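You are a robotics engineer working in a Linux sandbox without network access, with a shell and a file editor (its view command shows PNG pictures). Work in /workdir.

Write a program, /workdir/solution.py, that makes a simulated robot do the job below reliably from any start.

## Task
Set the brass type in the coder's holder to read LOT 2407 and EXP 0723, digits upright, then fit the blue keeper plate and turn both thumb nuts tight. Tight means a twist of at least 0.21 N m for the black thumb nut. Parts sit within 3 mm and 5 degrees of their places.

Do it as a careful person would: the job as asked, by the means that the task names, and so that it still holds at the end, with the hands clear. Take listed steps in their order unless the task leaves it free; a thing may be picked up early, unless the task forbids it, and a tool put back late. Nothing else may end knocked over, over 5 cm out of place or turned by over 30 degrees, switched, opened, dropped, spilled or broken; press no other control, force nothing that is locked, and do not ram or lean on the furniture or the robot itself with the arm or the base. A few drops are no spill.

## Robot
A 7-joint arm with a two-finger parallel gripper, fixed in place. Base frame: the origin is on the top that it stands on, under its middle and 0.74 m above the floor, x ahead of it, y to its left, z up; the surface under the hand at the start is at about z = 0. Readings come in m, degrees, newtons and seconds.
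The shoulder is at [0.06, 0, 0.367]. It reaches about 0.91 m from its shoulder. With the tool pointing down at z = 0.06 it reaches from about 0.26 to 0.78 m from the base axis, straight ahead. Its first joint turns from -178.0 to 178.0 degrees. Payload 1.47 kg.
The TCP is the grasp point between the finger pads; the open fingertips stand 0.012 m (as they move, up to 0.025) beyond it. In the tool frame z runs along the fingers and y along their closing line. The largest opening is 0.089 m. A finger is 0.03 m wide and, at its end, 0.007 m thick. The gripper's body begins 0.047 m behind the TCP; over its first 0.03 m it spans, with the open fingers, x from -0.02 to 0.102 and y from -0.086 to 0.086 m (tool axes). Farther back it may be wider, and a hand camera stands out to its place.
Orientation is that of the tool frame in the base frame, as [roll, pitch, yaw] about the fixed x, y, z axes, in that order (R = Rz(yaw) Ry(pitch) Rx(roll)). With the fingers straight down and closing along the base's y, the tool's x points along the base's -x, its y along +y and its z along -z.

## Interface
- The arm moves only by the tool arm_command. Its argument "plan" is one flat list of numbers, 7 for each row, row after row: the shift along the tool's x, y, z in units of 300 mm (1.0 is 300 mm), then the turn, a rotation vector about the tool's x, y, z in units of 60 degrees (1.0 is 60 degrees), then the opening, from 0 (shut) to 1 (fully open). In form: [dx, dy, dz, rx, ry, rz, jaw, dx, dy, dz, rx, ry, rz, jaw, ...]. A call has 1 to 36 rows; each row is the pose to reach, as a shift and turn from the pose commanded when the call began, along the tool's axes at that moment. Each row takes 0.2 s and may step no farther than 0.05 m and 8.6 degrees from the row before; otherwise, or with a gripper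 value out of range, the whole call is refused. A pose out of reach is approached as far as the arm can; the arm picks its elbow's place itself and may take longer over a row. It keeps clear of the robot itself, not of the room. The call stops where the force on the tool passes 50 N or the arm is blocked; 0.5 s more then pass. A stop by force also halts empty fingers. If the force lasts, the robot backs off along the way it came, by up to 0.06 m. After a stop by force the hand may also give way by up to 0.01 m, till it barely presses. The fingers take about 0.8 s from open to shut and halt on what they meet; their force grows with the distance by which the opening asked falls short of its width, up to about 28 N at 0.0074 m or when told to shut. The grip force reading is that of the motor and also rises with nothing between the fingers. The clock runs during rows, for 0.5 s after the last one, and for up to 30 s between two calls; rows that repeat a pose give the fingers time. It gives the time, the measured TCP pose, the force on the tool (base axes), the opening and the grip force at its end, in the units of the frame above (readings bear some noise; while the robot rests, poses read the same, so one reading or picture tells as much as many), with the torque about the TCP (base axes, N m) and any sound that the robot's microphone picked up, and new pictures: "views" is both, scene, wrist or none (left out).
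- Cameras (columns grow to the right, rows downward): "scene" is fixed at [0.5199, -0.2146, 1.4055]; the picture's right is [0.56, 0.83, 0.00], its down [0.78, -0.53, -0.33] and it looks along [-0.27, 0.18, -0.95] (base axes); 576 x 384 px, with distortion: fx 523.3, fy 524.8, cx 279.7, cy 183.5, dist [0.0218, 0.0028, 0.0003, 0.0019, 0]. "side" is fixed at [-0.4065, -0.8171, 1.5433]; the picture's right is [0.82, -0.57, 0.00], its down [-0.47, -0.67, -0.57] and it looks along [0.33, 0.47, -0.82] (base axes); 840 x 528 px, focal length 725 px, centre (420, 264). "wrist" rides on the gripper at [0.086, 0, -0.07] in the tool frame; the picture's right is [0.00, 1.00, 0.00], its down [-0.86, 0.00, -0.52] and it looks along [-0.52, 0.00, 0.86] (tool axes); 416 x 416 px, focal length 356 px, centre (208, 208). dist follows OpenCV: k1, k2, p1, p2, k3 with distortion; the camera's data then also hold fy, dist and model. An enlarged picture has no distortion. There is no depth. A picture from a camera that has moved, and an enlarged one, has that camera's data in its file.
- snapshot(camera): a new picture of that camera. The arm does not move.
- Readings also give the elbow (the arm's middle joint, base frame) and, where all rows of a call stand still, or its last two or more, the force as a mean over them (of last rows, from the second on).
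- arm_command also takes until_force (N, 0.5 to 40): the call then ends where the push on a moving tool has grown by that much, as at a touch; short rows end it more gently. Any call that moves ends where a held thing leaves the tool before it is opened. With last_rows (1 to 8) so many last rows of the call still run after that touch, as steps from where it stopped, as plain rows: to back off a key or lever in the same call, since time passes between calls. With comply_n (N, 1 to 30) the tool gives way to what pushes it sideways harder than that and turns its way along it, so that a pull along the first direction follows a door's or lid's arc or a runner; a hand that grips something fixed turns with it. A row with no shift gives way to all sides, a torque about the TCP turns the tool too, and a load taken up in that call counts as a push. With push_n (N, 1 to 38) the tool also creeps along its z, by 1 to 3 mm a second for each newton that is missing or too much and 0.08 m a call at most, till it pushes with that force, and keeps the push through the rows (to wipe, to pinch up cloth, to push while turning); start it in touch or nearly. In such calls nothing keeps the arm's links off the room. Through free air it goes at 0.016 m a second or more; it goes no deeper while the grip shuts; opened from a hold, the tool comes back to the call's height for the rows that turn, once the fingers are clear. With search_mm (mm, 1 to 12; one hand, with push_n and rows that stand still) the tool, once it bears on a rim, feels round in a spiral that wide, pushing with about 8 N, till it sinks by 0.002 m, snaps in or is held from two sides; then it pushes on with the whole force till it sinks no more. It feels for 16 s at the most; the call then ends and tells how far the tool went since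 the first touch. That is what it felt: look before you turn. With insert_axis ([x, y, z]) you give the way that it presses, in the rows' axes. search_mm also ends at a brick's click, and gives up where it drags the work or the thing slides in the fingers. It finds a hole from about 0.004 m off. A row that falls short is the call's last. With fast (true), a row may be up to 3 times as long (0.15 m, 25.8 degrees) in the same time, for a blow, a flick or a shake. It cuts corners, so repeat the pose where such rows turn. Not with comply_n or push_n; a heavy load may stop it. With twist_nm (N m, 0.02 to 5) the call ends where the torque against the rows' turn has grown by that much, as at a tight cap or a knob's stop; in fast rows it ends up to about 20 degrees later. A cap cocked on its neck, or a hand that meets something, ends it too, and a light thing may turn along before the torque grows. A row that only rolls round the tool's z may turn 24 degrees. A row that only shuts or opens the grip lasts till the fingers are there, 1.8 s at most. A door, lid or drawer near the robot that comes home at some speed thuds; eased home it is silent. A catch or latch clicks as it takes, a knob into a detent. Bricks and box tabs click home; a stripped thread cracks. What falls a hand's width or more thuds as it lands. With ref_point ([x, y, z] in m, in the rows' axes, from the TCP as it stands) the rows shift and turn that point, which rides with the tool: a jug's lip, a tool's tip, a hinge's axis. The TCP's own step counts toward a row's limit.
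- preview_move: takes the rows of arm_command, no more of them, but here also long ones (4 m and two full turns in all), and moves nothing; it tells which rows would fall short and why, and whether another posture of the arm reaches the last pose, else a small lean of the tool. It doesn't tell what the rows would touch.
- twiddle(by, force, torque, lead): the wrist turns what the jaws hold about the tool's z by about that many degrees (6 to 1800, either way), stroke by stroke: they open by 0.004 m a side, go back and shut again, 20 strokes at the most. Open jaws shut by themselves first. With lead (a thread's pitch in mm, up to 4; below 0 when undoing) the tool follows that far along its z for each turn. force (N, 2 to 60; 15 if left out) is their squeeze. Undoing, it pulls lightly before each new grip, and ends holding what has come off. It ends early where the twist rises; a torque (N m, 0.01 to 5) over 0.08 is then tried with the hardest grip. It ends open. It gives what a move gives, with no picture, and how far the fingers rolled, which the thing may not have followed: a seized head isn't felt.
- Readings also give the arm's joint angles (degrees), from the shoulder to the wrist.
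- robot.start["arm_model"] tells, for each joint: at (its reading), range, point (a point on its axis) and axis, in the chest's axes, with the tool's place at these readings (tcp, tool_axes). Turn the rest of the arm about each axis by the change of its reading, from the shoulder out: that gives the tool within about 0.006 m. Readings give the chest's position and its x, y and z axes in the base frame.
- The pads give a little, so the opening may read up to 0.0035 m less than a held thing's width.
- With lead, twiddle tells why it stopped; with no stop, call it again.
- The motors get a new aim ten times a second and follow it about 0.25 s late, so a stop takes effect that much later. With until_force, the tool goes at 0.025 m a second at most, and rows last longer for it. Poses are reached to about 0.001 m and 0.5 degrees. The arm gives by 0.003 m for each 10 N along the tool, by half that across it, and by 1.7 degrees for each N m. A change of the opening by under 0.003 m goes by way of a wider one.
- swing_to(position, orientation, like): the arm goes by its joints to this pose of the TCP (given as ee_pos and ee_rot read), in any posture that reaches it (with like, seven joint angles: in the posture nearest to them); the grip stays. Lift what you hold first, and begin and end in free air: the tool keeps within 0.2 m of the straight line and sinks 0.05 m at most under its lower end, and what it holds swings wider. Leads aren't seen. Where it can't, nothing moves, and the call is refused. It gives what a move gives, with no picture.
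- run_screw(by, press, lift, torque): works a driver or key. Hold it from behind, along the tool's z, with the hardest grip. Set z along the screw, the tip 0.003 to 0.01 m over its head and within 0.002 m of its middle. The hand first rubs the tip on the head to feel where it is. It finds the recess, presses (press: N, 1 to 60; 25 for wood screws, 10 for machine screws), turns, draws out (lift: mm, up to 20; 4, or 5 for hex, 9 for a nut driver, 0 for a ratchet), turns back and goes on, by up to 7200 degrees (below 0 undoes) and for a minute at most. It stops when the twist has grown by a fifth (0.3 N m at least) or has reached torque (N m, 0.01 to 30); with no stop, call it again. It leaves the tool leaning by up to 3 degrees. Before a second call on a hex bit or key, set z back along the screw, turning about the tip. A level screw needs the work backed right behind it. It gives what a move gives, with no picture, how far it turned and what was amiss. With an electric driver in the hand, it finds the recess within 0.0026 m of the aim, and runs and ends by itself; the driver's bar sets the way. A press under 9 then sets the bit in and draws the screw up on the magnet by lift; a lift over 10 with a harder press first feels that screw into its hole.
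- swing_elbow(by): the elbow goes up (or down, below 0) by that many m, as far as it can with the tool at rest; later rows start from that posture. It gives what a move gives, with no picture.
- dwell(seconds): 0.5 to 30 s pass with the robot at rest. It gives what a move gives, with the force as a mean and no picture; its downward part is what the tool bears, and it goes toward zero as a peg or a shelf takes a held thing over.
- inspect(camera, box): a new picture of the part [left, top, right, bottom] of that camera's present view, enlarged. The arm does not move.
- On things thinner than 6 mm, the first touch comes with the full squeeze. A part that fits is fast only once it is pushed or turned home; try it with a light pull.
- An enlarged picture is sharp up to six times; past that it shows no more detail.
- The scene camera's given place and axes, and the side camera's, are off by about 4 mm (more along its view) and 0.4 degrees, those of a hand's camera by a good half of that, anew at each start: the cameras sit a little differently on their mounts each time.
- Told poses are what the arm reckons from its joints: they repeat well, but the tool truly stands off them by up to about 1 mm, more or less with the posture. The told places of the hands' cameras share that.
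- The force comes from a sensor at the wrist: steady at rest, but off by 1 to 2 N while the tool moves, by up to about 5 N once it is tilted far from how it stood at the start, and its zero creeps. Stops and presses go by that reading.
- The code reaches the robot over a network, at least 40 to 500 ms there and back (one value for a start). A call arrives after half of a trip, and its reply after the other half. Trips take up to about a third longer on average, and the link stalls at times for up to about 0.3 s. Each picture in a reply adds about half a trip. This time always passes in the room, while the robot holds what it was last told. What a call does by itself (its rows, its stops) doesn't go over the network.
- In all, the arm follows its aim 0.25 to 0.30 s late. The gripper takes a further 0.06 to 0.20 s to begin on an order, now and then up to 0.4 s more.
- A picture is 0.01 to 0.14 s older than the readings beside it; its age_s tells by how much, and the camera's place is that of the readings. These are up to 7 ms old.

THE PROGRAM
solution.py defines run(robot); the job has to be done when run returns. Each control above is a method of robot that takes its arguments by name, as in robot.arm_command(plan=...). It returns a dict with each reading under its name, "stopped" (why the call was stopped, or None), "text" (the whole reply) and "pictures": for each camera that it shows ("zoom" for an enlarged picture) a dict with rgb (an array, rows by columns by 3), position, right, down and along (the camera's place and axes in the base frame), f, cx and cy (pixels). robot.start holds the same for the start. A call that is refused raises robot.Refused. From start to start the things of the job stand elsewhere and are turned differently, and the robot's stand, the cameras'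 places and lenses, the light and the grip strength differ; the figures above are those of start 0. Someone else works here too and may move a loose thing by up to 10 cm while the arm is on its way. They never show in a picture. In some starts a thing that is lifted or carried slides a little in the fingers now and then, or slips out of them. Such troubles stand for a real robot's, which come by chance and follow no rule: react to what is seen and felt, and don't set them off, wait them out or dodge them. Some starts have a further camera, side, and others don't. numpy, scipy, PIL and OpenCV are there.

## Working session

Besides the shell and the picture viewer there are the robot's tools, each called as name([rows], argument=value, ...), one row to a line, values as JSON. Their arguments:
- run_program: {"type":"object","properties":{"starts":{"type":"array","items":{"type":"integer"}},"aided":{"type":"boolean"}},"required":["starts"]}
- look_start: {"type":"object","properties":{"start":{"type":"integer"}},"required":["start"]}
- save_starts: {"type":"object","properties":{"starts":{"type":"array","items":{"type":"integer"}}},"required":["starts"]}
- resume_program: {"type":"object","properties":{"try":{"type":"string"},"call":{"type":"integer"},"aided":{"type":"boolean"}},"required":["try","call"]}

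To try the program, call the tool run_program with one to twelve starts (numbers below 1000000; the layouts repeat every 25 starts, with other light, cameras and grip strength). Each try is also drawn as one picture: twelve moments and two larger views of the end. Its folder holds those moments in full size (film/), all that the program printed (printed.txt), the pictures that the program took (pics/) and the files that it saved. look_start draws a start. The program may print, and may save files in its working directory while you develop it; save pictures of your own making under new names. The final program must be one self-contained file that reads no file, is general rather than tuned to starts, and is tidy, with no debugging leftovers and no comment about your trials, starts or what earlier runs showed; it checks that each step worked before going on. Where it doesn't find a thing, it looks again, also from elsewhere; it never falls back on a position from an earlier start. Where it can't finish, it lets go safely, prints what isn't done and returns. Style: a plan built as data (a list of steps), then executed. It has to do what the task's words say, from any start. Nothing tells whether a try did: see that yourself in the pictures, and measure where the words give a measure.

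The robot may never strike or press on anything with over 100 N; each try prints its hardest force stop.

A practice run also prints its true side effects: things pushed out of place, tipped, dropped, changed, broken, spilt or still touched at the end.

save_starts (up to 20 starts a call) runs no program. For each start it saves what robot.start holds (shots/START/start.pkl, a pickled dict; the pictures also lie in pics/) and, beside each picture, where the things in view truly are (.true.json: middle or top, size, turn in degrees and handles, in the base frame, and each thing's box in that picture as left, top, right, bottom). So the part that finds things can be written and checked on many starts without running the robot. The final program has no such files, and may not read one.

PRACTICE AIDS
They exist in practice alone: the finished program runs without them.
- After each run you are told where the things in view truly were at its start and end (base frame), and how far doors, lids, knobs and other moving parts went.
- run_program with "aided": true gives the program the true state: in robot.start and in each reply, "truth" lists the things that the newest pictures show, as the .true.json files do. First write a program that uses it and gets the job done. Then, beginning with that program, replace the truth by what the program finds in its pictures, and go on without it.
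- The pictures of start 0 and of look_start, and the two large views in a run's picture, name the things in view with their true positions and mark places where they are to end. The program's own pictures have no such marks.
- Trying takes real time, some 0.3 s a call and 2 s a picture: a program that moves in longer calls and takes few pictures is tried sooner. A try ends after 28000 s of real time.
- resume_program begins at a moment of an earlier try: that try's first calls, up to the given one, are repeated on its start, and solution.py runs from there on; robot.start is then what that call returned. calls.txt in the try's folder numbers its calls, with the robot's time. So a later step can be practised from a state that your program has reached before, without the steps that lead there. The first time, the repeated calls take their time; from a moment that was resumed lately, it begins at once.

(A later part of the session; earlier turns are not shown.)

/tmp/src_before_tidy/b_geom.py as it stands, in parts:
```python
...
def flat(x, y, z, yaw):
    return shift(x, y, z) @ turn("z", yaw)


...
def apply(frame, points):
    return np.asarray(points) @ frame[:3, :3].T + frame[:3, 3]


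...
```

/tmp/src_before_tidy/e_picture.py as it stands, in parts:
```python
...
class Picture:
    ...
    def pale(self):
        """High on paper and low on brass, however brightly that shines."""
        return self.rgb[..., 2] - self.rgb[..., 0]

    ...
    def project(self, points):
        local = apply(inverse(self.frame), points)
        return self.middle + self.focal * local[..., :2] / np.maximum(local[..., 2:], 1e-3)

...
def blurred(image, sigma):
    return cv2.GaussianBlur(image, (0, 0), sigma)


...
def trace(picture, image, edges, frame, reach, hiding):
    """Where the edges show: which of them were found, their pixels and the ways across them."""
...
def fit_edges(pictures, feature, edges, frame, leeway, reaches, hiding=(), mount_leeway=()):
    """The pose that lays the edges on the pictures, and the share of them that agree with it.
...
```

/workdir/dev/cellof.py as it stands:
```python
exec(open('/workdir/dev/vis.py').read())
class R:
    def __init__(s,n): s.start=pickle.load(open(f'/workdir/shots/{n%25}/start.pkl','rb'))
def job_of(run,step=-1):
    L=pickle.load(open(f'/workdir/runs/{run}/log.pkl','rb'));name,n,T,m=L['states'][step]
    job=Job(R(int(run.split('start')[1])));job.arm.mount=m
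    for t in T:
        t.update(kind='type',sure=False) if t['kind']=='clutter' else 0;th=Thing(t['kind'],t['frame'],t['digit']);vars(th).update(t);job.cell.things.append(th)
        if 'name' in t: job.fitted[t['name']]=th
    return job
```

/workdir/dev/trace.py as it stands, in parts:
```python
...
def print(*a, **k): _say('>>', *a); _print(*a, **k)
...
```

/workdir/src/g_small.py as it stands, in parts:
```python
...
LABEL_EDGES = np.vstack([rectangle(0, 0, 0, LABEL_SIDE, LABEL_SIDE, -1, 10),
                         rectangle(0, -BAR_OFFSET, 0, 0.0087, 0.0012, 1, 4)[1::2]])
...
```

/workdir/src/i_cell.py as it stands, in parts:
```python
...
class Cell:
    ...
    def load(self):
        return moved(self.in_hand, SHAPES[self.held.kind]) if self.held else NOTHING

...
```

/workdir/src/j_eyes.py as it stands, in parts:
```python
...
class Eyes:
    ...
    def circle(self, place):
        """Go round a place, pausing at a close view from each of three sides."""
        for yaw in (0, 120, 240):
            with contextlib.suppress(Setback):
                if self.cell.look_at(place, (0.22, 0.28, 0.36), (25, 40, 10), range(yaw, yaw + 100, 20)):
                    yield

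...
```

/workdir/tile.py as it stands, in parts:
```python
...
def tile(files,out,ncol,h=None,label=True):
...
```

```bash
cd /workdir && cat > dev/x1.py <<'E'
exec(open('/workdir/dev/cellof.py').read())
P,S=load('033_start111')
ims=[]
for p in [p for p in P if p.n in (63,99)]:
    g=flat(.1714,.0863,.0376,-146) if p.n==99 else flat(.171,.0868,.0371,-146)
    g,sh=fit_edges([p],'pale',LABEL_EDGES,g,(0.003,0.003,0.03,6,6,10),(0.0008,0.0005,0.0003))
    im=blurred(p.pale,.8);f,px,ac,seen=trace(p,im,LABEL_EDGES,g,.0003,())
    miss=((p.project(apply(g,LABEL_EDGES[:,:3]))-px)*ac).sum(1)
    print(sh);print(np.where(f,miss,np.nan)[:40].reshape(2,10,2).transpose(0,2,1).reshape(4,10).round(1),np.where(f,miss,np.nan)[40:].round(1))
    c=p.project(g[:3,3]).astype(int);sl=np.s_[c[1]-60:c[1]+60,c[0]-60:c[0]+60]
    a=cv2.resize(p.rgb[sl].astype(np.uint8),None,fx=4,fy=4,interpolation=cv2.INTER_NEAREST)
    b=cv2.resize(np.clip(p.pale[sl]*1.7+190,0,255).astype(np.uint8),None,fx=4,fy=4,interpolation=cv2.INTER_NEAREST);b=np.dstack([b]*3)
    for u,ok in zip(p.project(apply(g,LABEL_EDGES[:,:3])),f&(abs(miss)<1.05)):cv2.circle(a,tuple(((u-c+60)*4).astype(int)),2,(0,255,0) if ok else (255,0,255),-1)
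    ims+=[a,b]
tile(ims,'pics/s.png',4,320)
E
python3 -W ignore dev/x1.py
```

```text
0.6041666666666666
[[ 0.  -0.1  0.   0.1 -0.   0.1  0.1 -0.1 -0.   0.1]
 [-0.2  0.4  nan  nan  nan  nan  nan  nan  nan  nan]
 [ nan  nan  nan  nan  nan  nan  nan  nan  nan  nan]
 [-0.1 -0.1  0.5  0.1  0.2 -0.  -0.3  0.1  0.2  0.1]] [ 0.3  0.3  0.3  0.2  0.2  0.2 -0.   0.4]
0.6666666666666666
[[-0.2  0.3 -0.  -0.1  0.1 -0.   0.   0.1 -0.1  0.1]
 [-0.4  0.1  0.4  nan  nan  nan  nan  nan  nan  0.3]
 [ nan  nan  nan  nan  nan  nan  nan  nan  nan  nan]
 [-0.1 -0.   0.1  0.1  0.  -0.   0.2 -0.2 -0.   0. ]] [0.6 0.5 0.1 0.1 0.3 0.5 0.2 0. ]
```

View /workdir/pics/s.png

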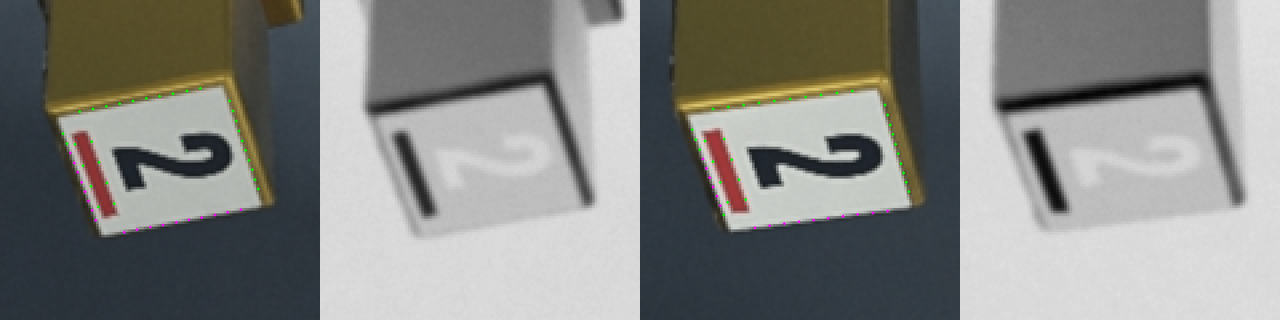

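```bash
cd /workdir; ls; wc -l src/*.py; cat src/g_small.py
```

```text
dev
k0.py
mont.py
pics
runs
shots
solution.py
src
start0
tile.py
    17 src/a_head.py
   147 src/b_geom.py
   111 src/c_kin.py
   114 src/d_things.py
   171 src/e_picture.py
    75 src/f_patterns.py
   247 src/g_small.py
    89 src/h_arm.py
   360 src/i_cell.py
   327 src/j_eyes.py
   361 src/k_job.py
  2019 total

# ------------------------------------------------------------------ reading and measuring

FONT = """
........... ........... ........... ........... ........... ........... ........... ........... ........... ...........
...-+++-... .....+#+... ...++#++... ..-+##+-... ...-#####.. .+######+.. ...-+++-... .+#######+. ...-+++-... ...-++++...
..######+.. ...-+###... ..######+.. .-######+.. ...-#####.. .+#######.. ..+#####+.. .########+. .-######+.. ..+######..
.+#######.. ..+#####... .-#######-. .+#######.. ...+#####.. .+#######.. .-#######-. .+#######+. .+#######.. .-#######+.
.###+-###-. ..+#####... .+##+.###+. .###+-###-. ...##+###.. .+##-...... .+##+.+##-. .....-###-. .###+-###-. .-###-+##+.
.###-.###+. ..+-+###... .###+.+###. .###-.###-. ..-##-###.. .+##-...... .###-.+##-. .....+###.. .###-.###-. .+###.-###.
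.###-.###+. ....+##+... .###+.+###. ......###-. ..+##-###.. .+##+###-.. .###-...... .....###+.. .###-.###-. .+##+.-###.
.###-.###+. ....+##+... .+++-.###+. ....+####.. ..##+-###.. .+#######.. .###----... ....-###-.. .+#######.. .+###.-###.
.###-.###+. ....+##+... .....-###-. ....+###-.. ..##+-###.. .+##+-###-. .#######+.. ....+##+... ..######-.. .+###-+###.
.###-.###+. ....+##+... .....+###.. ....+####.. .-##--###.. .+++-.###-. .########-. ....###-... .+#######.. .-########.
.###-.###+. ....+##+... ....+###-.. .....-###-. .+##.-###.. ......###+. .###+-###+. ...+###.... .###-.###-. ..+#######.
.###-.###+. ....+##+... ...-###-... .---..###-. .##+.-###.. .---..###+. .###-.###+. ...###+.... .###-.###-. ...----###.
.###-.###+. ....+##+... ...###+.... .###..###+. -###-+###-. .###-.###+. .###-.+##+. ...###-.... .###-.+##-. ......-###.
.###-.###+. ....+##+... ..+###..... .###..###-. -#########. .###-.###+. .###-.###+. ..-###-.... .###-.###-. .-##+.-###.
.###+-###-. ....+##+... .-###-..... .###--###-. -#########. .###+-###-. .+##+-###-. ..+###..... .###+-###-. .-##+.+##+.
.+#######-. ....+##+... .+#######+. .+#######.. .....-###.. .########.. .+#######-. ..####..... .+#######.. .-#######-.
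..######+.. ....+##+... .########+. .-######-.. .....-###.. .-######+.. ..######+.. ..###+..... ..######-.. ..+#####+..
...-+++-... ....+##+... .+#######+. ..-+##+-... .....-###.. ..-+##+-... ...++++-... ..###+..... ...++++-... ...-+++-...
........... ........... ........... ........... ........... ........... ........... ........... ........... ...........
"""
GLYPHS = np.array([".-+#".index(c) for c in "".join(FONT.split())], float).reshape(19, 10, 11).swapaxes(0, 1)
GLYPH_POINTS = 0.0005 * np.array([(column - 5, 11.1 - row, 0) for row in range(19) for column in range(11)])
LABEL_SIDE, BAR_OFFSET = 0.01208, 0.0049
FRONT_LABEL = shift(0, -0.007, 0.027) @ turn("x", 90)
LABEL_EDGES = np.vstack([rectangle(0, 0, 0, LABEL_SIDE, LABEL_SIDE, -1, 10),
                         rectangle(0, -BAR_OFFSET, 0, 0.0087, 0.0012, 1, 4)[1::2]])
FOOT_EDGES = rectangle(0, 0, 0.0002, 0.0136, 0.0196, 1, 12)
POCKET_EDGES = np.vstack([rectangle(*pocket[:2, 3], BLOCK_TOP, 0.0152, 0.0212, 1, 4) for pocket in POCKETS])
PLATE_EDGES = np.vstack([rectangle(0, 0, PLATE_THICKNESS, 0.176, 0.08, -1, 20)]
                        + [rectangle(0, y, PLATE_THICKNESS, 0.07, 0.0155, 1) for y in (-ROW_OFFSET, ROW_OFFSET)]
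                        + [circle(x, 0, PLATE_THICKNESS, 0.00475, 1, 10) for x in (-STUD_OFFSET, STUD_OFFSET)])
NUT_HOLE_EDGES = circle(0, 0, NUT_HEIGHT, 0.00435, 1, 32)
NUT_RIM_EDGES = circle(0, 0, NUT_HEIGHT, 0.01375, 1, 64)


def digit_match(picture, label):
    """The digit that a label at this pose shows, and how well it matches; the paper beside it tells the shading."""
    grids = np.array([GLYPH_POINTS * size + (x, y, 0) for size in (0.95, 1.0)
                      for x, y in itertools.product((-0.0002, 0, 0.0002), repeat=2)])
    margins = [grids * (0, 1, 0) + (x, 0, 0) for x in (-0.004, 0.004)]
    grey, left, right = (sample(picture.grey, picture.project(apply(label, points))) for points in [grids] + margins)
    ink = -grey / (1 + left + (right - left) * (0.5 + grids[..., 0] / 0.008))
    if np.isnan(ink).any():
        return None, -1.0
    matches = np.array([likeness(ink, glyph.ravel())[0].max() for glyph in GLYPHS])
    return str(matches.argmax()), matches.max()


def read_labels(picture, point, normals, leeway):
    """Type whose top label shows, near a plane through the point: (digit, pose) for each.

    The red bar under a digit gives the label's place and its way up.
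    """
    found = []
    for patch in blobs(picture.red > 0.09):
        red = picture.red[tuple(patch.astype(int).T[::-1])]
        bar, guesses = patch[red > red.max() / 2], []
        for normal in normals if len(bar) >= 10 else ():
            spread = picture.on_plane(bar, point, normal)
            middle = spread.mean(0)
            sizes, axes = np.linalg.svd(spread - middle, full_matrices=False)[1:]
            if 0.006 < sizes[0] * np.sqrt(12 / len(bar)) < 0.012 and sizes[1] < 0.45 * sizes[0]:
                centre = pose(middle, np.column_stack([axes[0], np.cross(normal, axes[0]), normal]))
                guesses += [centre @ turn("z", yaw) @ shift(y=BAR_OFFSET) for yaw in (0, 180)]
        for guess in sorted(guesses, key=lambda label: -digit_match(picture, label)[1])[:2]:
            label, share = fit_edges([picture], "pale", LABEL_EDGES, guess, leeway, (0.0008, 0.0005, 0.0003))
            digit, match = digit_match(picture, label)
            if share > 0.75 and match > 0.83:
                found.append((digit, label @ shift(z=-TYPE_HEIGHT)))
                break
    return found


def label_poses(pictures, point):
    """The poses of a leaning piece of type that put its top or its front label where the pictures show one."""
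    normals = [UP] + [(turn("z", yaw) @ turn("x", 35))[:3, 2] for yaw in range(0, 360, 45)]
    for picture in pictures:
        for _, frame in read_labels(picture, point, normals, (0.003, 0.003, 0.03, 20, 20, 10)):
            label, share = fit_edges(pictures, "pale", LABEL_EDGES, frame @ shift(z=TYPE_HEIGHT),
                                     (0.004, 0.004, 0.01, 20, 20, 10), (0.003, 0.0015, 0.0008, 0.0004))
            if share > 0.7:
                yield from (label @ shift(z=-TYPE_HEIGHT), label @ inverse(FRONT_LABEL))


def turned_away(picture, edges, frame):
    """Which edges have the wall below them turned away from the camera."""
    outward = edges[:, 3:] @ frame[:3, :3].T
    return (unit(apply(frame, edges[:, :3]) - picture.eye) * outward).sum(1)


def fit_pockets(pictures, frame):
    """The holder's pose, the camera's place on the hand and the share of edges that agree, from a rough pose."""
    fits = []
    for x, y in itertools.product((0, -0.005, 0.005), repeat=2):
        copies = [copy.copy(picture) for picture in pictures]
        found, share = fit_edges(copies, "grey", POCKET_EDGES, frame @ shift(x, y), (0.006, 0.006, 5e-4, 0.05, 0.05, 2),
                                 (0.005, 0.003, 0.0015, 0.0008, 0.0005), mount_leeway=(0.002,) * 3 + (0.3,) * 3)
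        fits.append((found, copies[0].mount, share))
    return max(fits, key=lambda fit: fit[2])


def fit_type(picture, frame, leeway, hiding):
    """The label and the near edge of the foot together tell how a piece of type leans."""
    near = turned_away(picture, FOOT_EDGES, frame) < -0.15
    edges = np.vstack([LABEL_EDGES + (0, 0, TYPE_HEIGHT, 0, 0, 0), FOOT_EDGES[near]])
    return fit_edges([picture], "pale", edges, frame, leeway, (0.0012, 0.0006, 0.0003), hiding)[0]


def fit_plate(picture, frame, leeway, reaches, hiding=NOTHING):
    """The plate's blue outline runs along its lower edge wherever a wall shows."""
    edges = PLATE_EDGES.copy()
    edges[turned_away(picture, edges, frame) > 0, 2] = 0
    hiding = np.concatenate([hiding, moved(frame, grown(SHAPES["plate"][1:], 0.001))])
    return fit_edges([picture], "blue", edges, frame, leeway, reaches, hiding)


def fit_nut(picture, frame, leeway):
    """The pose of a nut that has its black face up, from the hole and the far side of the rim."""
    def rings(frames, radii):
        points = np.vstack([circle(0, 0, NUT_HEIGHT, radius, 1, 12)[:, :3] for radius in radii])
        return sample(blurred(picture.grey, 2), picture.project(np.array([apply(frame, points) for frame in frames])))

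    tries = [frame @ shift(x, y) for x, y in itertools.product(np.arange(-0.012, 0.0125, 0.001), repeat=2)]
    frame = tries[likeness(rings(tries, (0.002, 0.0033, 0.0056, 0.008)), np.repeat([0.0, 1.0], 24))[0].argmax()]
    frame, _ = fit_edges([picture], "grey", NUT_HOLE_EDGES, frame, leeway, (0.0015, 0.0006))
    edges = np.vstack([NUT_HOLE_EDGES, NUT_RIM_EDGES[turned_away(picture, NUT_RIM_EDGES, frame) > 0.55]])
    frame, share = fit_edges([picture], "grey", edges, frame, leeway, (0.001, 0.0005, 0.0003))
    inner, outer = np.median(rings([frame], (0.0065, 0.0115)).reshape(2, -1), axis=1)
    return frame, share if 0.75 * outer < inner < 1.3 * outer else 0.0


def filled(picture, image, width):
    """The image with its low patches filled in, up to a width on the bench."""
    pixels = int(width * picture.scale(picture.on_plane(picture.size / 2, 0 * UP))) | 1
    return cv2.morphologyEx(image, cv2.MORPH_CLOSE, np.ones((pixels, pixels), np.uint8))


def brass_mask(picture):
    """Pixels that are warmer than their surroundings."""
    blue = blurred(picture.blue, 0.8)
    return (blue < filled(picture, blue, 0.03) - 0.1) & picture.clear


def black_mask(picture):
    """Pixels that are much darker than their surroundings and have no colour."""
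    grey = blurred(picture.grey, 0.8)
    ground = filled(picture, -filled(picture, -grey, 0.018), 0.05)
    return (grey < 0.6 * ground) & (np.abs(blurred(picture.blue, 1.5) - 0.12) < 0.16) & picture.clear


def spots(picture, kind):
    """Places in a picture where there may be a piece of type or a nut."""
    if kind == "type":
        mask = brass_mask(picture)
        warm = blurred(picture.blue, 0.6) < np.percentile(picture.blue[picture.clear], 20) - 0.05
        mask = ndimage.binary_propagation(mask & warm, mask=mask)
    else:
        mask = ndimage.binary_opening(black_mask(picture), np.ones((3, 3)))
    least, most = (0.00003, 0.003) if kind == "type" else (0.00025, 0.002)
    places = [(picture.on_plane(blob.mean(0), 0.018 * UP), len(blob)) for blob in blobs(mask)]
    return [place for place, area in places if least < area / picture.scale(place) ** 2 < most]


def resting(kind, rest, place, level):
    """The pose of a thing that rests on a level, with its middle at a place (x, y, yaw)."""
    points = corners(moved(rest, SHAPES[kind])).reshape(-1, 3)
    middle = (points.min(0) + points.max(0)) / 2
    return flat(*place[:2], level - points[:, 2].min(), place[2]) @ shift(*-middle[:2]) @ rest


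class Outline:
    """What some pictures show of the brass of a piece of type, or the black of a nut, round a place."""

    PARTS = {"type": (SHAPES["type"], [box((-0.006, 0.006), (-0.006, 0.006), (0.035, TYPE_HEIGHT + 0.0002)),
                                       box((-0.006, 0.006), (-0.0072, -0.006), (0.021, 0.033))]),
             "nut": (SHAPES["nut"][:4] + post(0.0043, (-0.0002, 0.001)), SHAPES["nut"][4:])}
    LEANS = {"type": [turn(axis, angle) for axis in "xy" for angle in (-125, -55, 55, 125)],
             "nut": [turn("y", angle) for angle in (20, 120, 150)]}
    STEPS = np.diag([0.002, 0.002, 0.002, 0.14, 0.14, 0.14])
    LEVEL_STEPS = STEPS[[0, 1, 5]]

    def __init__(self, pictures, kind, near):
        self.kind, self.views = kind, []
        grid = np.stack(np.meshgrid(*[np.linspace(-1, 1, 56)] * 2), -1).reshape(-1, 2)
        for picture in pictures:
            centre, radius = picture.project(near), 0.036 * picture.scale(near)
            mask, telling = np.zeros(picture.grey.shape, np.float32), picture.clear
            found = (brass_mask if kind == "type" else black_mask)(picture)
            if kind == "type":
                warm = blurred(picture.blue, 0.8) < -0.03
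                found, telling = found & warm, telling & ~ndimage.binary_opening(found & ~warm, np.ones((5, 5)))
            for blob in blobs(found):
                where = tuple(blob.astype(int).T[::-1])
                real = kind != "type" or np.percentile(picture.blue[where], 5) < -0.12
                if real and np.linalg.norm(blob - centre, axis=1).min() < radius / 2:
                    mask[where] = picture.red[where] < 0.2
            pixels = centre + radius * grid
            seen = sample(np.where(telling, blurred(mask, radius / 56), np.float32("nan")), pixels[None])[0]
            known = np.isfinite(seen)
            self.views.append((picture, pixels[known], picture.rays(pixels[known]), seen[known]))
        self.seen = np.concatenate([seen for *_, seen in self.views])

    def drawn(self, frame):
        """What the pictures would show of the thing at a pose."""
        body, bright = (moved(frame, part) for part in self.PARTS[self.kind])
        return np.concatenate([ray_depths(picture.eye, rays, body) < ray_depths(picture.eye, rays, bright)
                               for picture, _, rays, _ in self.views])

    def overlap(self, frame):
        drawn = self.drawn(frame)
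        return self.seen[drawn].sum() / max(np.maximum(self.seen, drawn).sum(), 1)

    def refine(self, frame, steps):
        """The pose near the given one that fits best, and its overlap."""
        best = self.overlap(frame)
        for size in (1, 1, 1, 0.5, 0.5, 0.25, 0.25):
            for step in np.vstack([steps, -steps]):
                middle = pose(Thing(self.kind, frame).middle)
                other = middle @ nudge(size * step) @ inverse(middle) @ frame
                best, frame = max((best, frame), (self.overlap(other), other), key=lambda pair: pair[0])
        return frame, best

    def fit(self, level, may_lean=False):
        """Of all the ways that the thing may rest on a level, the one that fits best, and its overlap."""
        if self.seen.sum() < 20:
            return None, 0.0
        ground = np.vstack([picture.on_plane(pixels, (level + 0.01) * UP) for picture, pixels, *_ in self.views])
        centre = np.average(ground, axis=0, weights=self.seen)

        def centred(rest, yaw):
            frame = resting(self.kind, rest, (*centre[:2], yaw), level)
            return pose(centre - np.average(ground, axis=0, weights=self.drawn(frame) + 1e-6)) @ frame

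        def best_of(rests):
            frames = [centred(rest, yaw) for rest in rests for yaw in range(0, 360, 20)]
            frames.sort(key=self.overlap, reverse=True)
            return max((self.refine(frame, self.LEVEL_STEPS) for frame in frames[:8]), key=lambda result: result[1])

        results = [best_of(RESTS[self.kind])]
        if may_lean:
            leaning = [self.refine(frame, self.STEPS) for frame, _ in (results[0], best_of(self.LEANS[self.kind]))]
            results += [(frame, overlap - 0.04) for frame, overlap in leaning]
        return max(results, key=lambda result: result[1])
```

```bash
cd /workdir; cat src/k_job.py
```

```text
# ------------------------------------------------------------------ doing the job

Part = namedtuple("Part", "name kind digit seat")
ENTRY = {"type": BLOCK_TOP - POCKET_FLOOR, "plate": POCKET_FLOOR + TYPE_HEIGHT - BLOCK_TOP,
         "nut": STUD_TOP - BLOCK_TOP - PLATE_THICKNESS}
SEARCH_WIDTHS_MM, MOST_STROKES = (2, 2, 3, 4), 26
SEAT_TOLERANCE = {"type": 0.008, "plate": 0.0045, "nut": 0.0045}
BEARING_TWIST, ENOUGH_TWIST, WANTED_TWIST = 0.15, 0.26, 0.34


class Job:
    """The actions that the steps of the plan are made of. Each checks its own result."""

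    def __init__(self, robot):
        self.arm = Arm(robot)
        self.cell = Cell(self.arm)
        self.eyes = Eyes(self.cell)
        self.way_out = None
        self.fitted = {}

    def seats(self, part):
        return [self.cell.holder @ part.seat @ way for way in SAME_WAYS[part.kind]]

    def check_hold(self):
        """Make sure that the held thing is still between the fingers."""
        cell = self.cell
        if not -0.0045 < self.arm.width - cell.grasp.width < 0.009:
            thing, cell.held = cell.held, None
            self.eyes.lose(thing, apply(self.arm.tool, cell.in_hand[:3, 3]))
            raise Setback(f"the {thing.kind} is not in the fingers")

    def lower(self, tool, force):
        """Go in from the hover till the tool stands at a pose or touches something; tells how far it fell short."""
        self.arm.slide(tool, stride=0.006, until_force=force)
        return np.linalg.norm(tool[:3, 3] - self.arm.tool[:3, 3])

    def touch_down(self, reach):
        """Go in from the hover, and slowly on down till something is touched."""
        self.way_out = reach.hover
        self.arm.slide(nudge_toward(reach.tool, reach.hover, 0.02))
        if self.lower(raised(reach.tool, 0.002), 3) < 0.002:
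            self.arm.slide(raised(reach.tool, -LEAVING_GAP - 0.004), stride=0.0012, until_force=3)

    def back_out(self):
        if self.way_out is not None:
            self.arm.slide(self.way_out, stride=0.015)
            self.way_out = None

    def release(self):
        self.arm.grip(self.cell.grasp.width + SPARE_OPENING)
        self.cell.held = None

    def take(self, thing, move):
        """Pick a thing up; tells whether it did, or whether a closer look calls for a new plan."""
        arm, cell = self.arm, self.cell
        arm.grip(move.grasp.width + SPARE_OPENING)
        cell.travel(move.taking.hover, move.taking.joints)
        aim = inverse(thing.frame) @ move.taking.frame
        found = self.eyes.confirm(thing)
        if not found or found.digit != thing.digit:
            return False
        reach = cell.reach(found, found.frame @ aim, move.grasp, cell.obstacles(but=found))
        if not reach or np.any(np.greater(difference(reach.hover, arm.tool), (0.015, 12))):
            return False
        self.way_out = reach.hover
        with cell.trying(move.taking.joints):
            arm.slide(reach.hover)
            arm.slide(nudge_toward(reach.tool, reach.hover, 0.03))
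            arm.settle(nudge_toward(reach.tool, reach.hover, 0.03))
            if self.lower(reach.tool, 7) > 0.003:
                raise Setback(f"the hand did not get down to the {thing.kind}")
        arm.grip(0)
        cell.held, cell.grasp = found, move.grasp
        self.check_hold()
        self.back_out()
        self.check_hold()
        return True

    def set_down(self, *choices):
        """Leave the held thing at a pose out of the first list of poses that the hand can reach."""
        cell, thing = self.cell, self.cell.held
        for reach in (reach for frames in choices for reach in cell.reaches(thing, frames, cell.grasp)):
            cell.travel(reach.hover, reach.joints)
            self.touch_down(reach)
            self.check_hold()
            self.release()
            self.eyes.lose(thing, Thing(thing.kind, reach.frame).middle)
            self.back_out()
            return
        raise Setback(f"there is no place to leave the {thing.kind}")

    def drag(self, thing):
        """Pull a thing that cannot be grasped toward the open."""
        arm, place, (reach, pull) = self.arm, thing.middle, self.cell.drag(thing)
        if not reach:
            self.eyes.review(place)
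            raise Setback(f"the {thing.kind} is out of the hand's reach")
        self.cell.travel(reach.hover, reach.joints)
        found = self.eyes.confirm(thing)
        if found and np.linalg.norm(found.middle - place) < 0.005:
            self.eyes.lose(found, place)
            arm.grip(0)
            self.touch_down(reach)
            arm.slide(pull @ arm.tool, stride=0.004, **arm.downward(4))
            self.way_out = pose(reach.hover[:3, 3] - reach.tool[:3, 3]) @ arm.tool
            self.back_out()

    def fetch(self, part):
        """Get a part into the hand, held so that it can go into its seat."""
        for _ in range(12):
            errands = [Errand(self.cell, thing, self.seats(part)) for thing in self.eyes.find(part.kind, part.digit)]
            errands = [errand for errand in errands if errand.seat_is_free]
            if not errands:
                self.eyes.review(self.cell.holder[:3, 3])
                raise Setback(f"something is in the way of {part.name}")
            errand = next((errand for errand in errands if errand.move), errands[0])
            if not errand.move:
                self.drag(errand.thing)
            elif self.take(errand.thing, errand.move):
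                if errand.move.aside is None:
                    return
                self.set_down([errand.move.aside])
        raise Setback(f"the {part.kind} could not be taken")

    def measure_grasp(self):
        """See how the held thing really sits in the fingers."""
        cell = self.cell
        frame, digit = self.eyes.measure(cell.held.kind, self.arm.tool @ cell.in_hand, slack=0.3)
        if frame is None or digit != cell.held.digit:
            raise Setback(f"the {cell.held.kind} does not sit in the fingers as it should")
        cell.grasp = cell.grasp._replace(tool=inverse(frame) @ self.arm.tool)

    def bring(self, part):
        """Carry the held part over its seat; gives the seat as it will lie in it, in the holder's frame."""
        cell = self.cell
        for reach in cell.reaches(cell.held, self.seats(part), cell.grasp, seating=True)[:1]:
            cell.travel(reach.hover, reach.joints)
            self.way_out = reach.hover
            return inverse(cell.holder) @ reach.frame
        raise Setback(f"the {part.kind} cannot be brought to its seat")

    def height_over(self, seat):
        return (inverse(seat) @ self.arm.tool @ self.cell.in_hand)[2, 3]

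    def press_in(self, seat, depth, force):
        """Line the held thing up over a seat and lower it to a depth below its entry, or till it touches."""
        arm, cell = self.arm, self.cell
        self.measure_grasp()
        if not cell.reach(cell.held, seat, cell.grasp, cell.obstacles(), seating=True, least=0.0003):
            raise Setback(f"the {cell.held.kind} has slid too far in the fingers")
        entry = raised(seat, ENTRY[cell.held.kind] + 0.003) @ cell.grasp.tool
        arm.slide(entry, stride=0.01, until_force=15)
        arm.settle(entry, cell.in_hand[:3, 3])
        arm.slide(raised(arm.tool, -0.003 - depth), stride=0.002, until_force=force)
        self.check_hold()

    def leave(self, part, frame):
        """Let go of the held thing in its seat."""
        self.fitted[part.name] = self.cell.held
        self.cell.held.frame, self.cell.held.placed = frame, True
        self.release()

    def in_seat(self, part):
        thing = self.fitted.get(part.name)
        return thing if thing and thing.placed else None

    def check_seat(self, part, highest=0.0):
        """Make sure by eye that a part sits in its seat or up to a height above it; gives its pose as seen."""
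        thing = self.fitted[part.name]
        for _ in itertools.chain([None], self.eyes.circle(thing.middle)):
            frame, digit = self.eyes.measure(part.kind, thing.frame)
            if frame is not None and digit == part.digit:
                level = np.clip(frame[2, 3], part.seat[2, 3], part.seat[2, 3] + highest)
                distance, angle = difference(frame, raised(thing.frame, level - thing.frame[2, 3]))
                if distance < SEAT_TOLERANCE[part.kind] and angle < 7:
                    return frame
        thing.placed = False
        self.eyes.lose(thing, thing.middle)
        raise Setback(f"{part.name} does not show in its seat")

    def survey(self):
        self.eyes.survey()

    def bring_out(self, part):
        """Move hemmed-in or fallen type to a free place while the holder is still empty."""
        for thing in self.eyes.find(part.kind, part.digit):
            move = thing in self.cell.things and Errand(self.cell, thing, self.seats(part)).move
            if move and move.aside is not None:
                if not self.take(thing, move):
                    raise Setback(f"the {part.kind} is not quite where it was")
                self.set_down([move.aside])

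    def fit(self, part):
        """Put a piece of type or the plate into its seat, feeling round for it if it meets a rim."""
        arm, cell, entry = self.arm, self.cell, ENTRY[part.kind]
        self.fetch(part)
        seat = self.bring(part)
        if part.kind == "type":
            self.eyes.measure_holder()
        seat = cell.holder @ seat
        for width in SEARCH_WIDTHS_MM:
            self.press_in(seat, entry + 0.002, 6)
            if entry / 2 < self.height_over(seat) < entry + 0.003:
                arm.rows([np.eye(4)] * 2, search_mm=width, **arm.downward(8))
            if self.height_over(seat) < entry / 2:
                break
            arm.slide(raised(arm.tool, 0.008), stride=0.003)
        else:
            raise Setback(f"{part.name} does not go in")
        arm.slide(raised(arm.tool, -max(self.height_over(seat), 0)), stride=0.002, until_force=6)
        self.leave(part, seat)
        self.back_out()
        self.check_seat(part)

    def proofread(self, *parts):
        """Read the whole text once more; a piece that is not right is set afresh."""
        for part in parts:
            if not self.in_seat(part):
                self.fit(part)
        if not self.cell.look_at(apply(self.cell.holder, 0.05 * UP), distances=(0.24, 0.3, 0.38)):
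            raise Setback("the text cannot be seen")
        for part in parts:
            self.check_seat(part)

    def stroke(self, middle, **options):
        """Turn the gripped nut down its thread, about a point; tells whether nothing stopped it."""
        tool = self.arm.tool
        steps = [inverse(tool) @ flat(*middle - THREAD_PITCH * angle / 360 * UP, -angle) @ pose(-middle) @ tool
                 for angle in np.linspace(0, STROKE, 17)[1:]]
        return not self.arm.rows(steps, **options)["stopped"]

    def start_nut(self, part):
        """Put a nut on its stud and give it the first stroke."""
        arm, cell = self.arm, self.cell
        self.fetch(part)
        seat = cell.holder @ self.bring(part)
        self.press_in(seat, 0.004, 3)
        if abs(self.height_over(seat) - ENTRY["nut"]) > 0.003:
            raise Setback(f"{part.name} did not meet its stud")
        self.stroke((arm.tool @ cell.in_hand)[:3, 3])
        self.check_hold()
        self.leave(part, raised(seat, ENTRY["nut"] - 0.001))
        self.back_out()

    def wrench(self, zero):
        """Turn the gripped nut on in small steps till the wrist feels the wanted twist; gives the most it felt."""
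        twists = [0.0]
        while twists[-1] < WANTED_TWIST and len(twists) <= STROKE / 4:
            self.arm.rows([turn("z", 1.5), turn("z", 3)])
            twists.append(self.arm.twist - zero)
        return max(twists)

    def tighten(self, part):
        """Run a nut down its stud, stroke by stroke, till it bears on the plate, then wrench it tight."""
        arm, cell = self.arm, self.cell
        if not self.in_seat(part):
            self.start_nut(part)
        nut, grasp = self.in_seat(part), seating_grasps("nut")[0]
        reach = next(iter(cell.reaches(nut, self.seats(part), grasp, seating=True)), None)
        if not reach:
            self.eyes.review(cell.holder[:3, 3])
            raise Setback(f"there is no room to turn {part.name}")
        seen, floor = self.check_seat(part, ENTRY["nut"]), part.seat[2, 3]
        arm.grip(grasp.width + SPARE_OPENING)
        cell.travel(reach.hover, reach.joints)
        nut.frame = flat(*seen[:2, 3], np.clip(seen[2, 3], floor, floor + ENTRY["nut"]), yaw_of(reach.frame))
        bearing = tight = False
        for _ in range(MOST_STROKES):
            start = nut.frame @ grasp.tool
            self.way_out = raised(start, HOVER)
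            with cell.trying(reach.joints):
                arm.slide(start, stride=0.01)
                arm.settle(start)
                if difference(start, arm.tool)[0] > 0.003:
                    raise Setback(f"the hand did not get down to {part.name}")
            zero = arm.twist
            arm.grip(0)
            if bearing:
                bearing, tight = False, self.wrench(zero) > ENOUGH_TWIST
            else:
                bearing = not self.stroke(arm.tool[:3, 3], twist_nm=BEARING_TWIST)
                nut.frame[2, 3] = max(floor, nut.frame[2, 3] - THREAD_PITCH * STROKE / 360)
            arm.grip(grasp.width + SPARE_OPENING)
            if tight:
                break
        self.way_out = raised(arm.tool, HOVER)
        self.back_out()
        if self.check_seat(part, ENTRY["nut"])[2, 3] > floor + 0.003 or not tight:
            raise Setback(f"{part.name} does not come tight")

    def withdraw(self):
        self.arm.slide(raised(self.arm.tool, 0.05))

    def recover(self):
        """Come away from a setback with an empty hand."""
        cell = self.cell
        if cell.held:
            with contextlib.suppress(Setback):
                self.check_hold()
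        if not cell.held and self.way_out is not None and self.arm.opening == 0:
            self.arm.grip(self.arm.width + SPARE_OPENING)
        self.back_out()
        if cell.held:
            self.set_down(*(frames for rest in RESTS[cell.held.kind] for frames in cell.free_places(cell.held, rest)))

    def let_go(self):
        """Give up: leave what is held on a free place, or else gently on whatever lies below it."""
        with contextlib.suppress(Setback):
            self.recover()
        if self.cell.held:
            with contextlib.suppress(Setback):
                self.way_out = self.arm.tool
                self.lower(raised(self.arm.tool, -self.height_over(np.eye(4))), 3)
                self.release()
                self.back_out()


# ------------------------------------------------------------------ the plan

Step = namedtuple("Step", "name action parts")
LOT, EXP = "2407", "0723"
PLACES = [f"place {place} of {row}" for row in ("LOT", "EXP") for place in (1, 2, 3, 4)]
TYPE = [Part(f"the {digit} in {place}", "type", digit, pocket)
        for digit, place, pocket in zip(LOT + EXP, PLACES, POCKETS)]
PLATE = Part("the keeper plate", "plate", None, shift(z=BLOCK_TOP))
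NUTS = [Part(f"the {side} thumb nut", "nut", None, shift(x, 0, BLOCK_TOP + PLATE_THICKNESS))
        for side, x in (("left", -STUD_OFFSET), ("right", STUD_OFFSET))]
TRIES = 12

PLAN = [
    Step("find the holder and the parts", Job.survey, []),
    *[Step(f"make room to take {part.name}", Job.bring_out, [part]) for part in TYPE],
    *[Step(f"set {part.name}", Job.fit, [part]) for part in TYPE],
    Step("read the text over", Job.proofread, TYPE),
    Step(f"fit {PLATE.name}", Job.fit, [PLATE]),
    *[Step(f"tighten {part.name}", Job.tighten, [part]) for part in NUTS],
    Step("take the hand clear", Job.withdraw, []),
]


def carry_out(job, step):
    """Try a step till it has worked; tells whether it did. A picture too poor to compute with is a setback too."""
    for _ in range(TRIES):
        try:
            job.recover()
            step.action(job, *step.parts)
            return True
        except (Setback, ValueError) as setback:
            print(f"Setback ({step.name}): {setback}")
    return False


def run(robot):
    job = Job(robot)
    for index, step in enumerate(PLAN):
        if not carry_out(job, step):
            job.let_go()
            print("Not done:", "; ".join(left.name for left in PLAN[index:]))
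            return
    print(f"Done: the holder reads LOT {LOT} and EXP {EXP}, the plate is on and both nuts are tight.")
```

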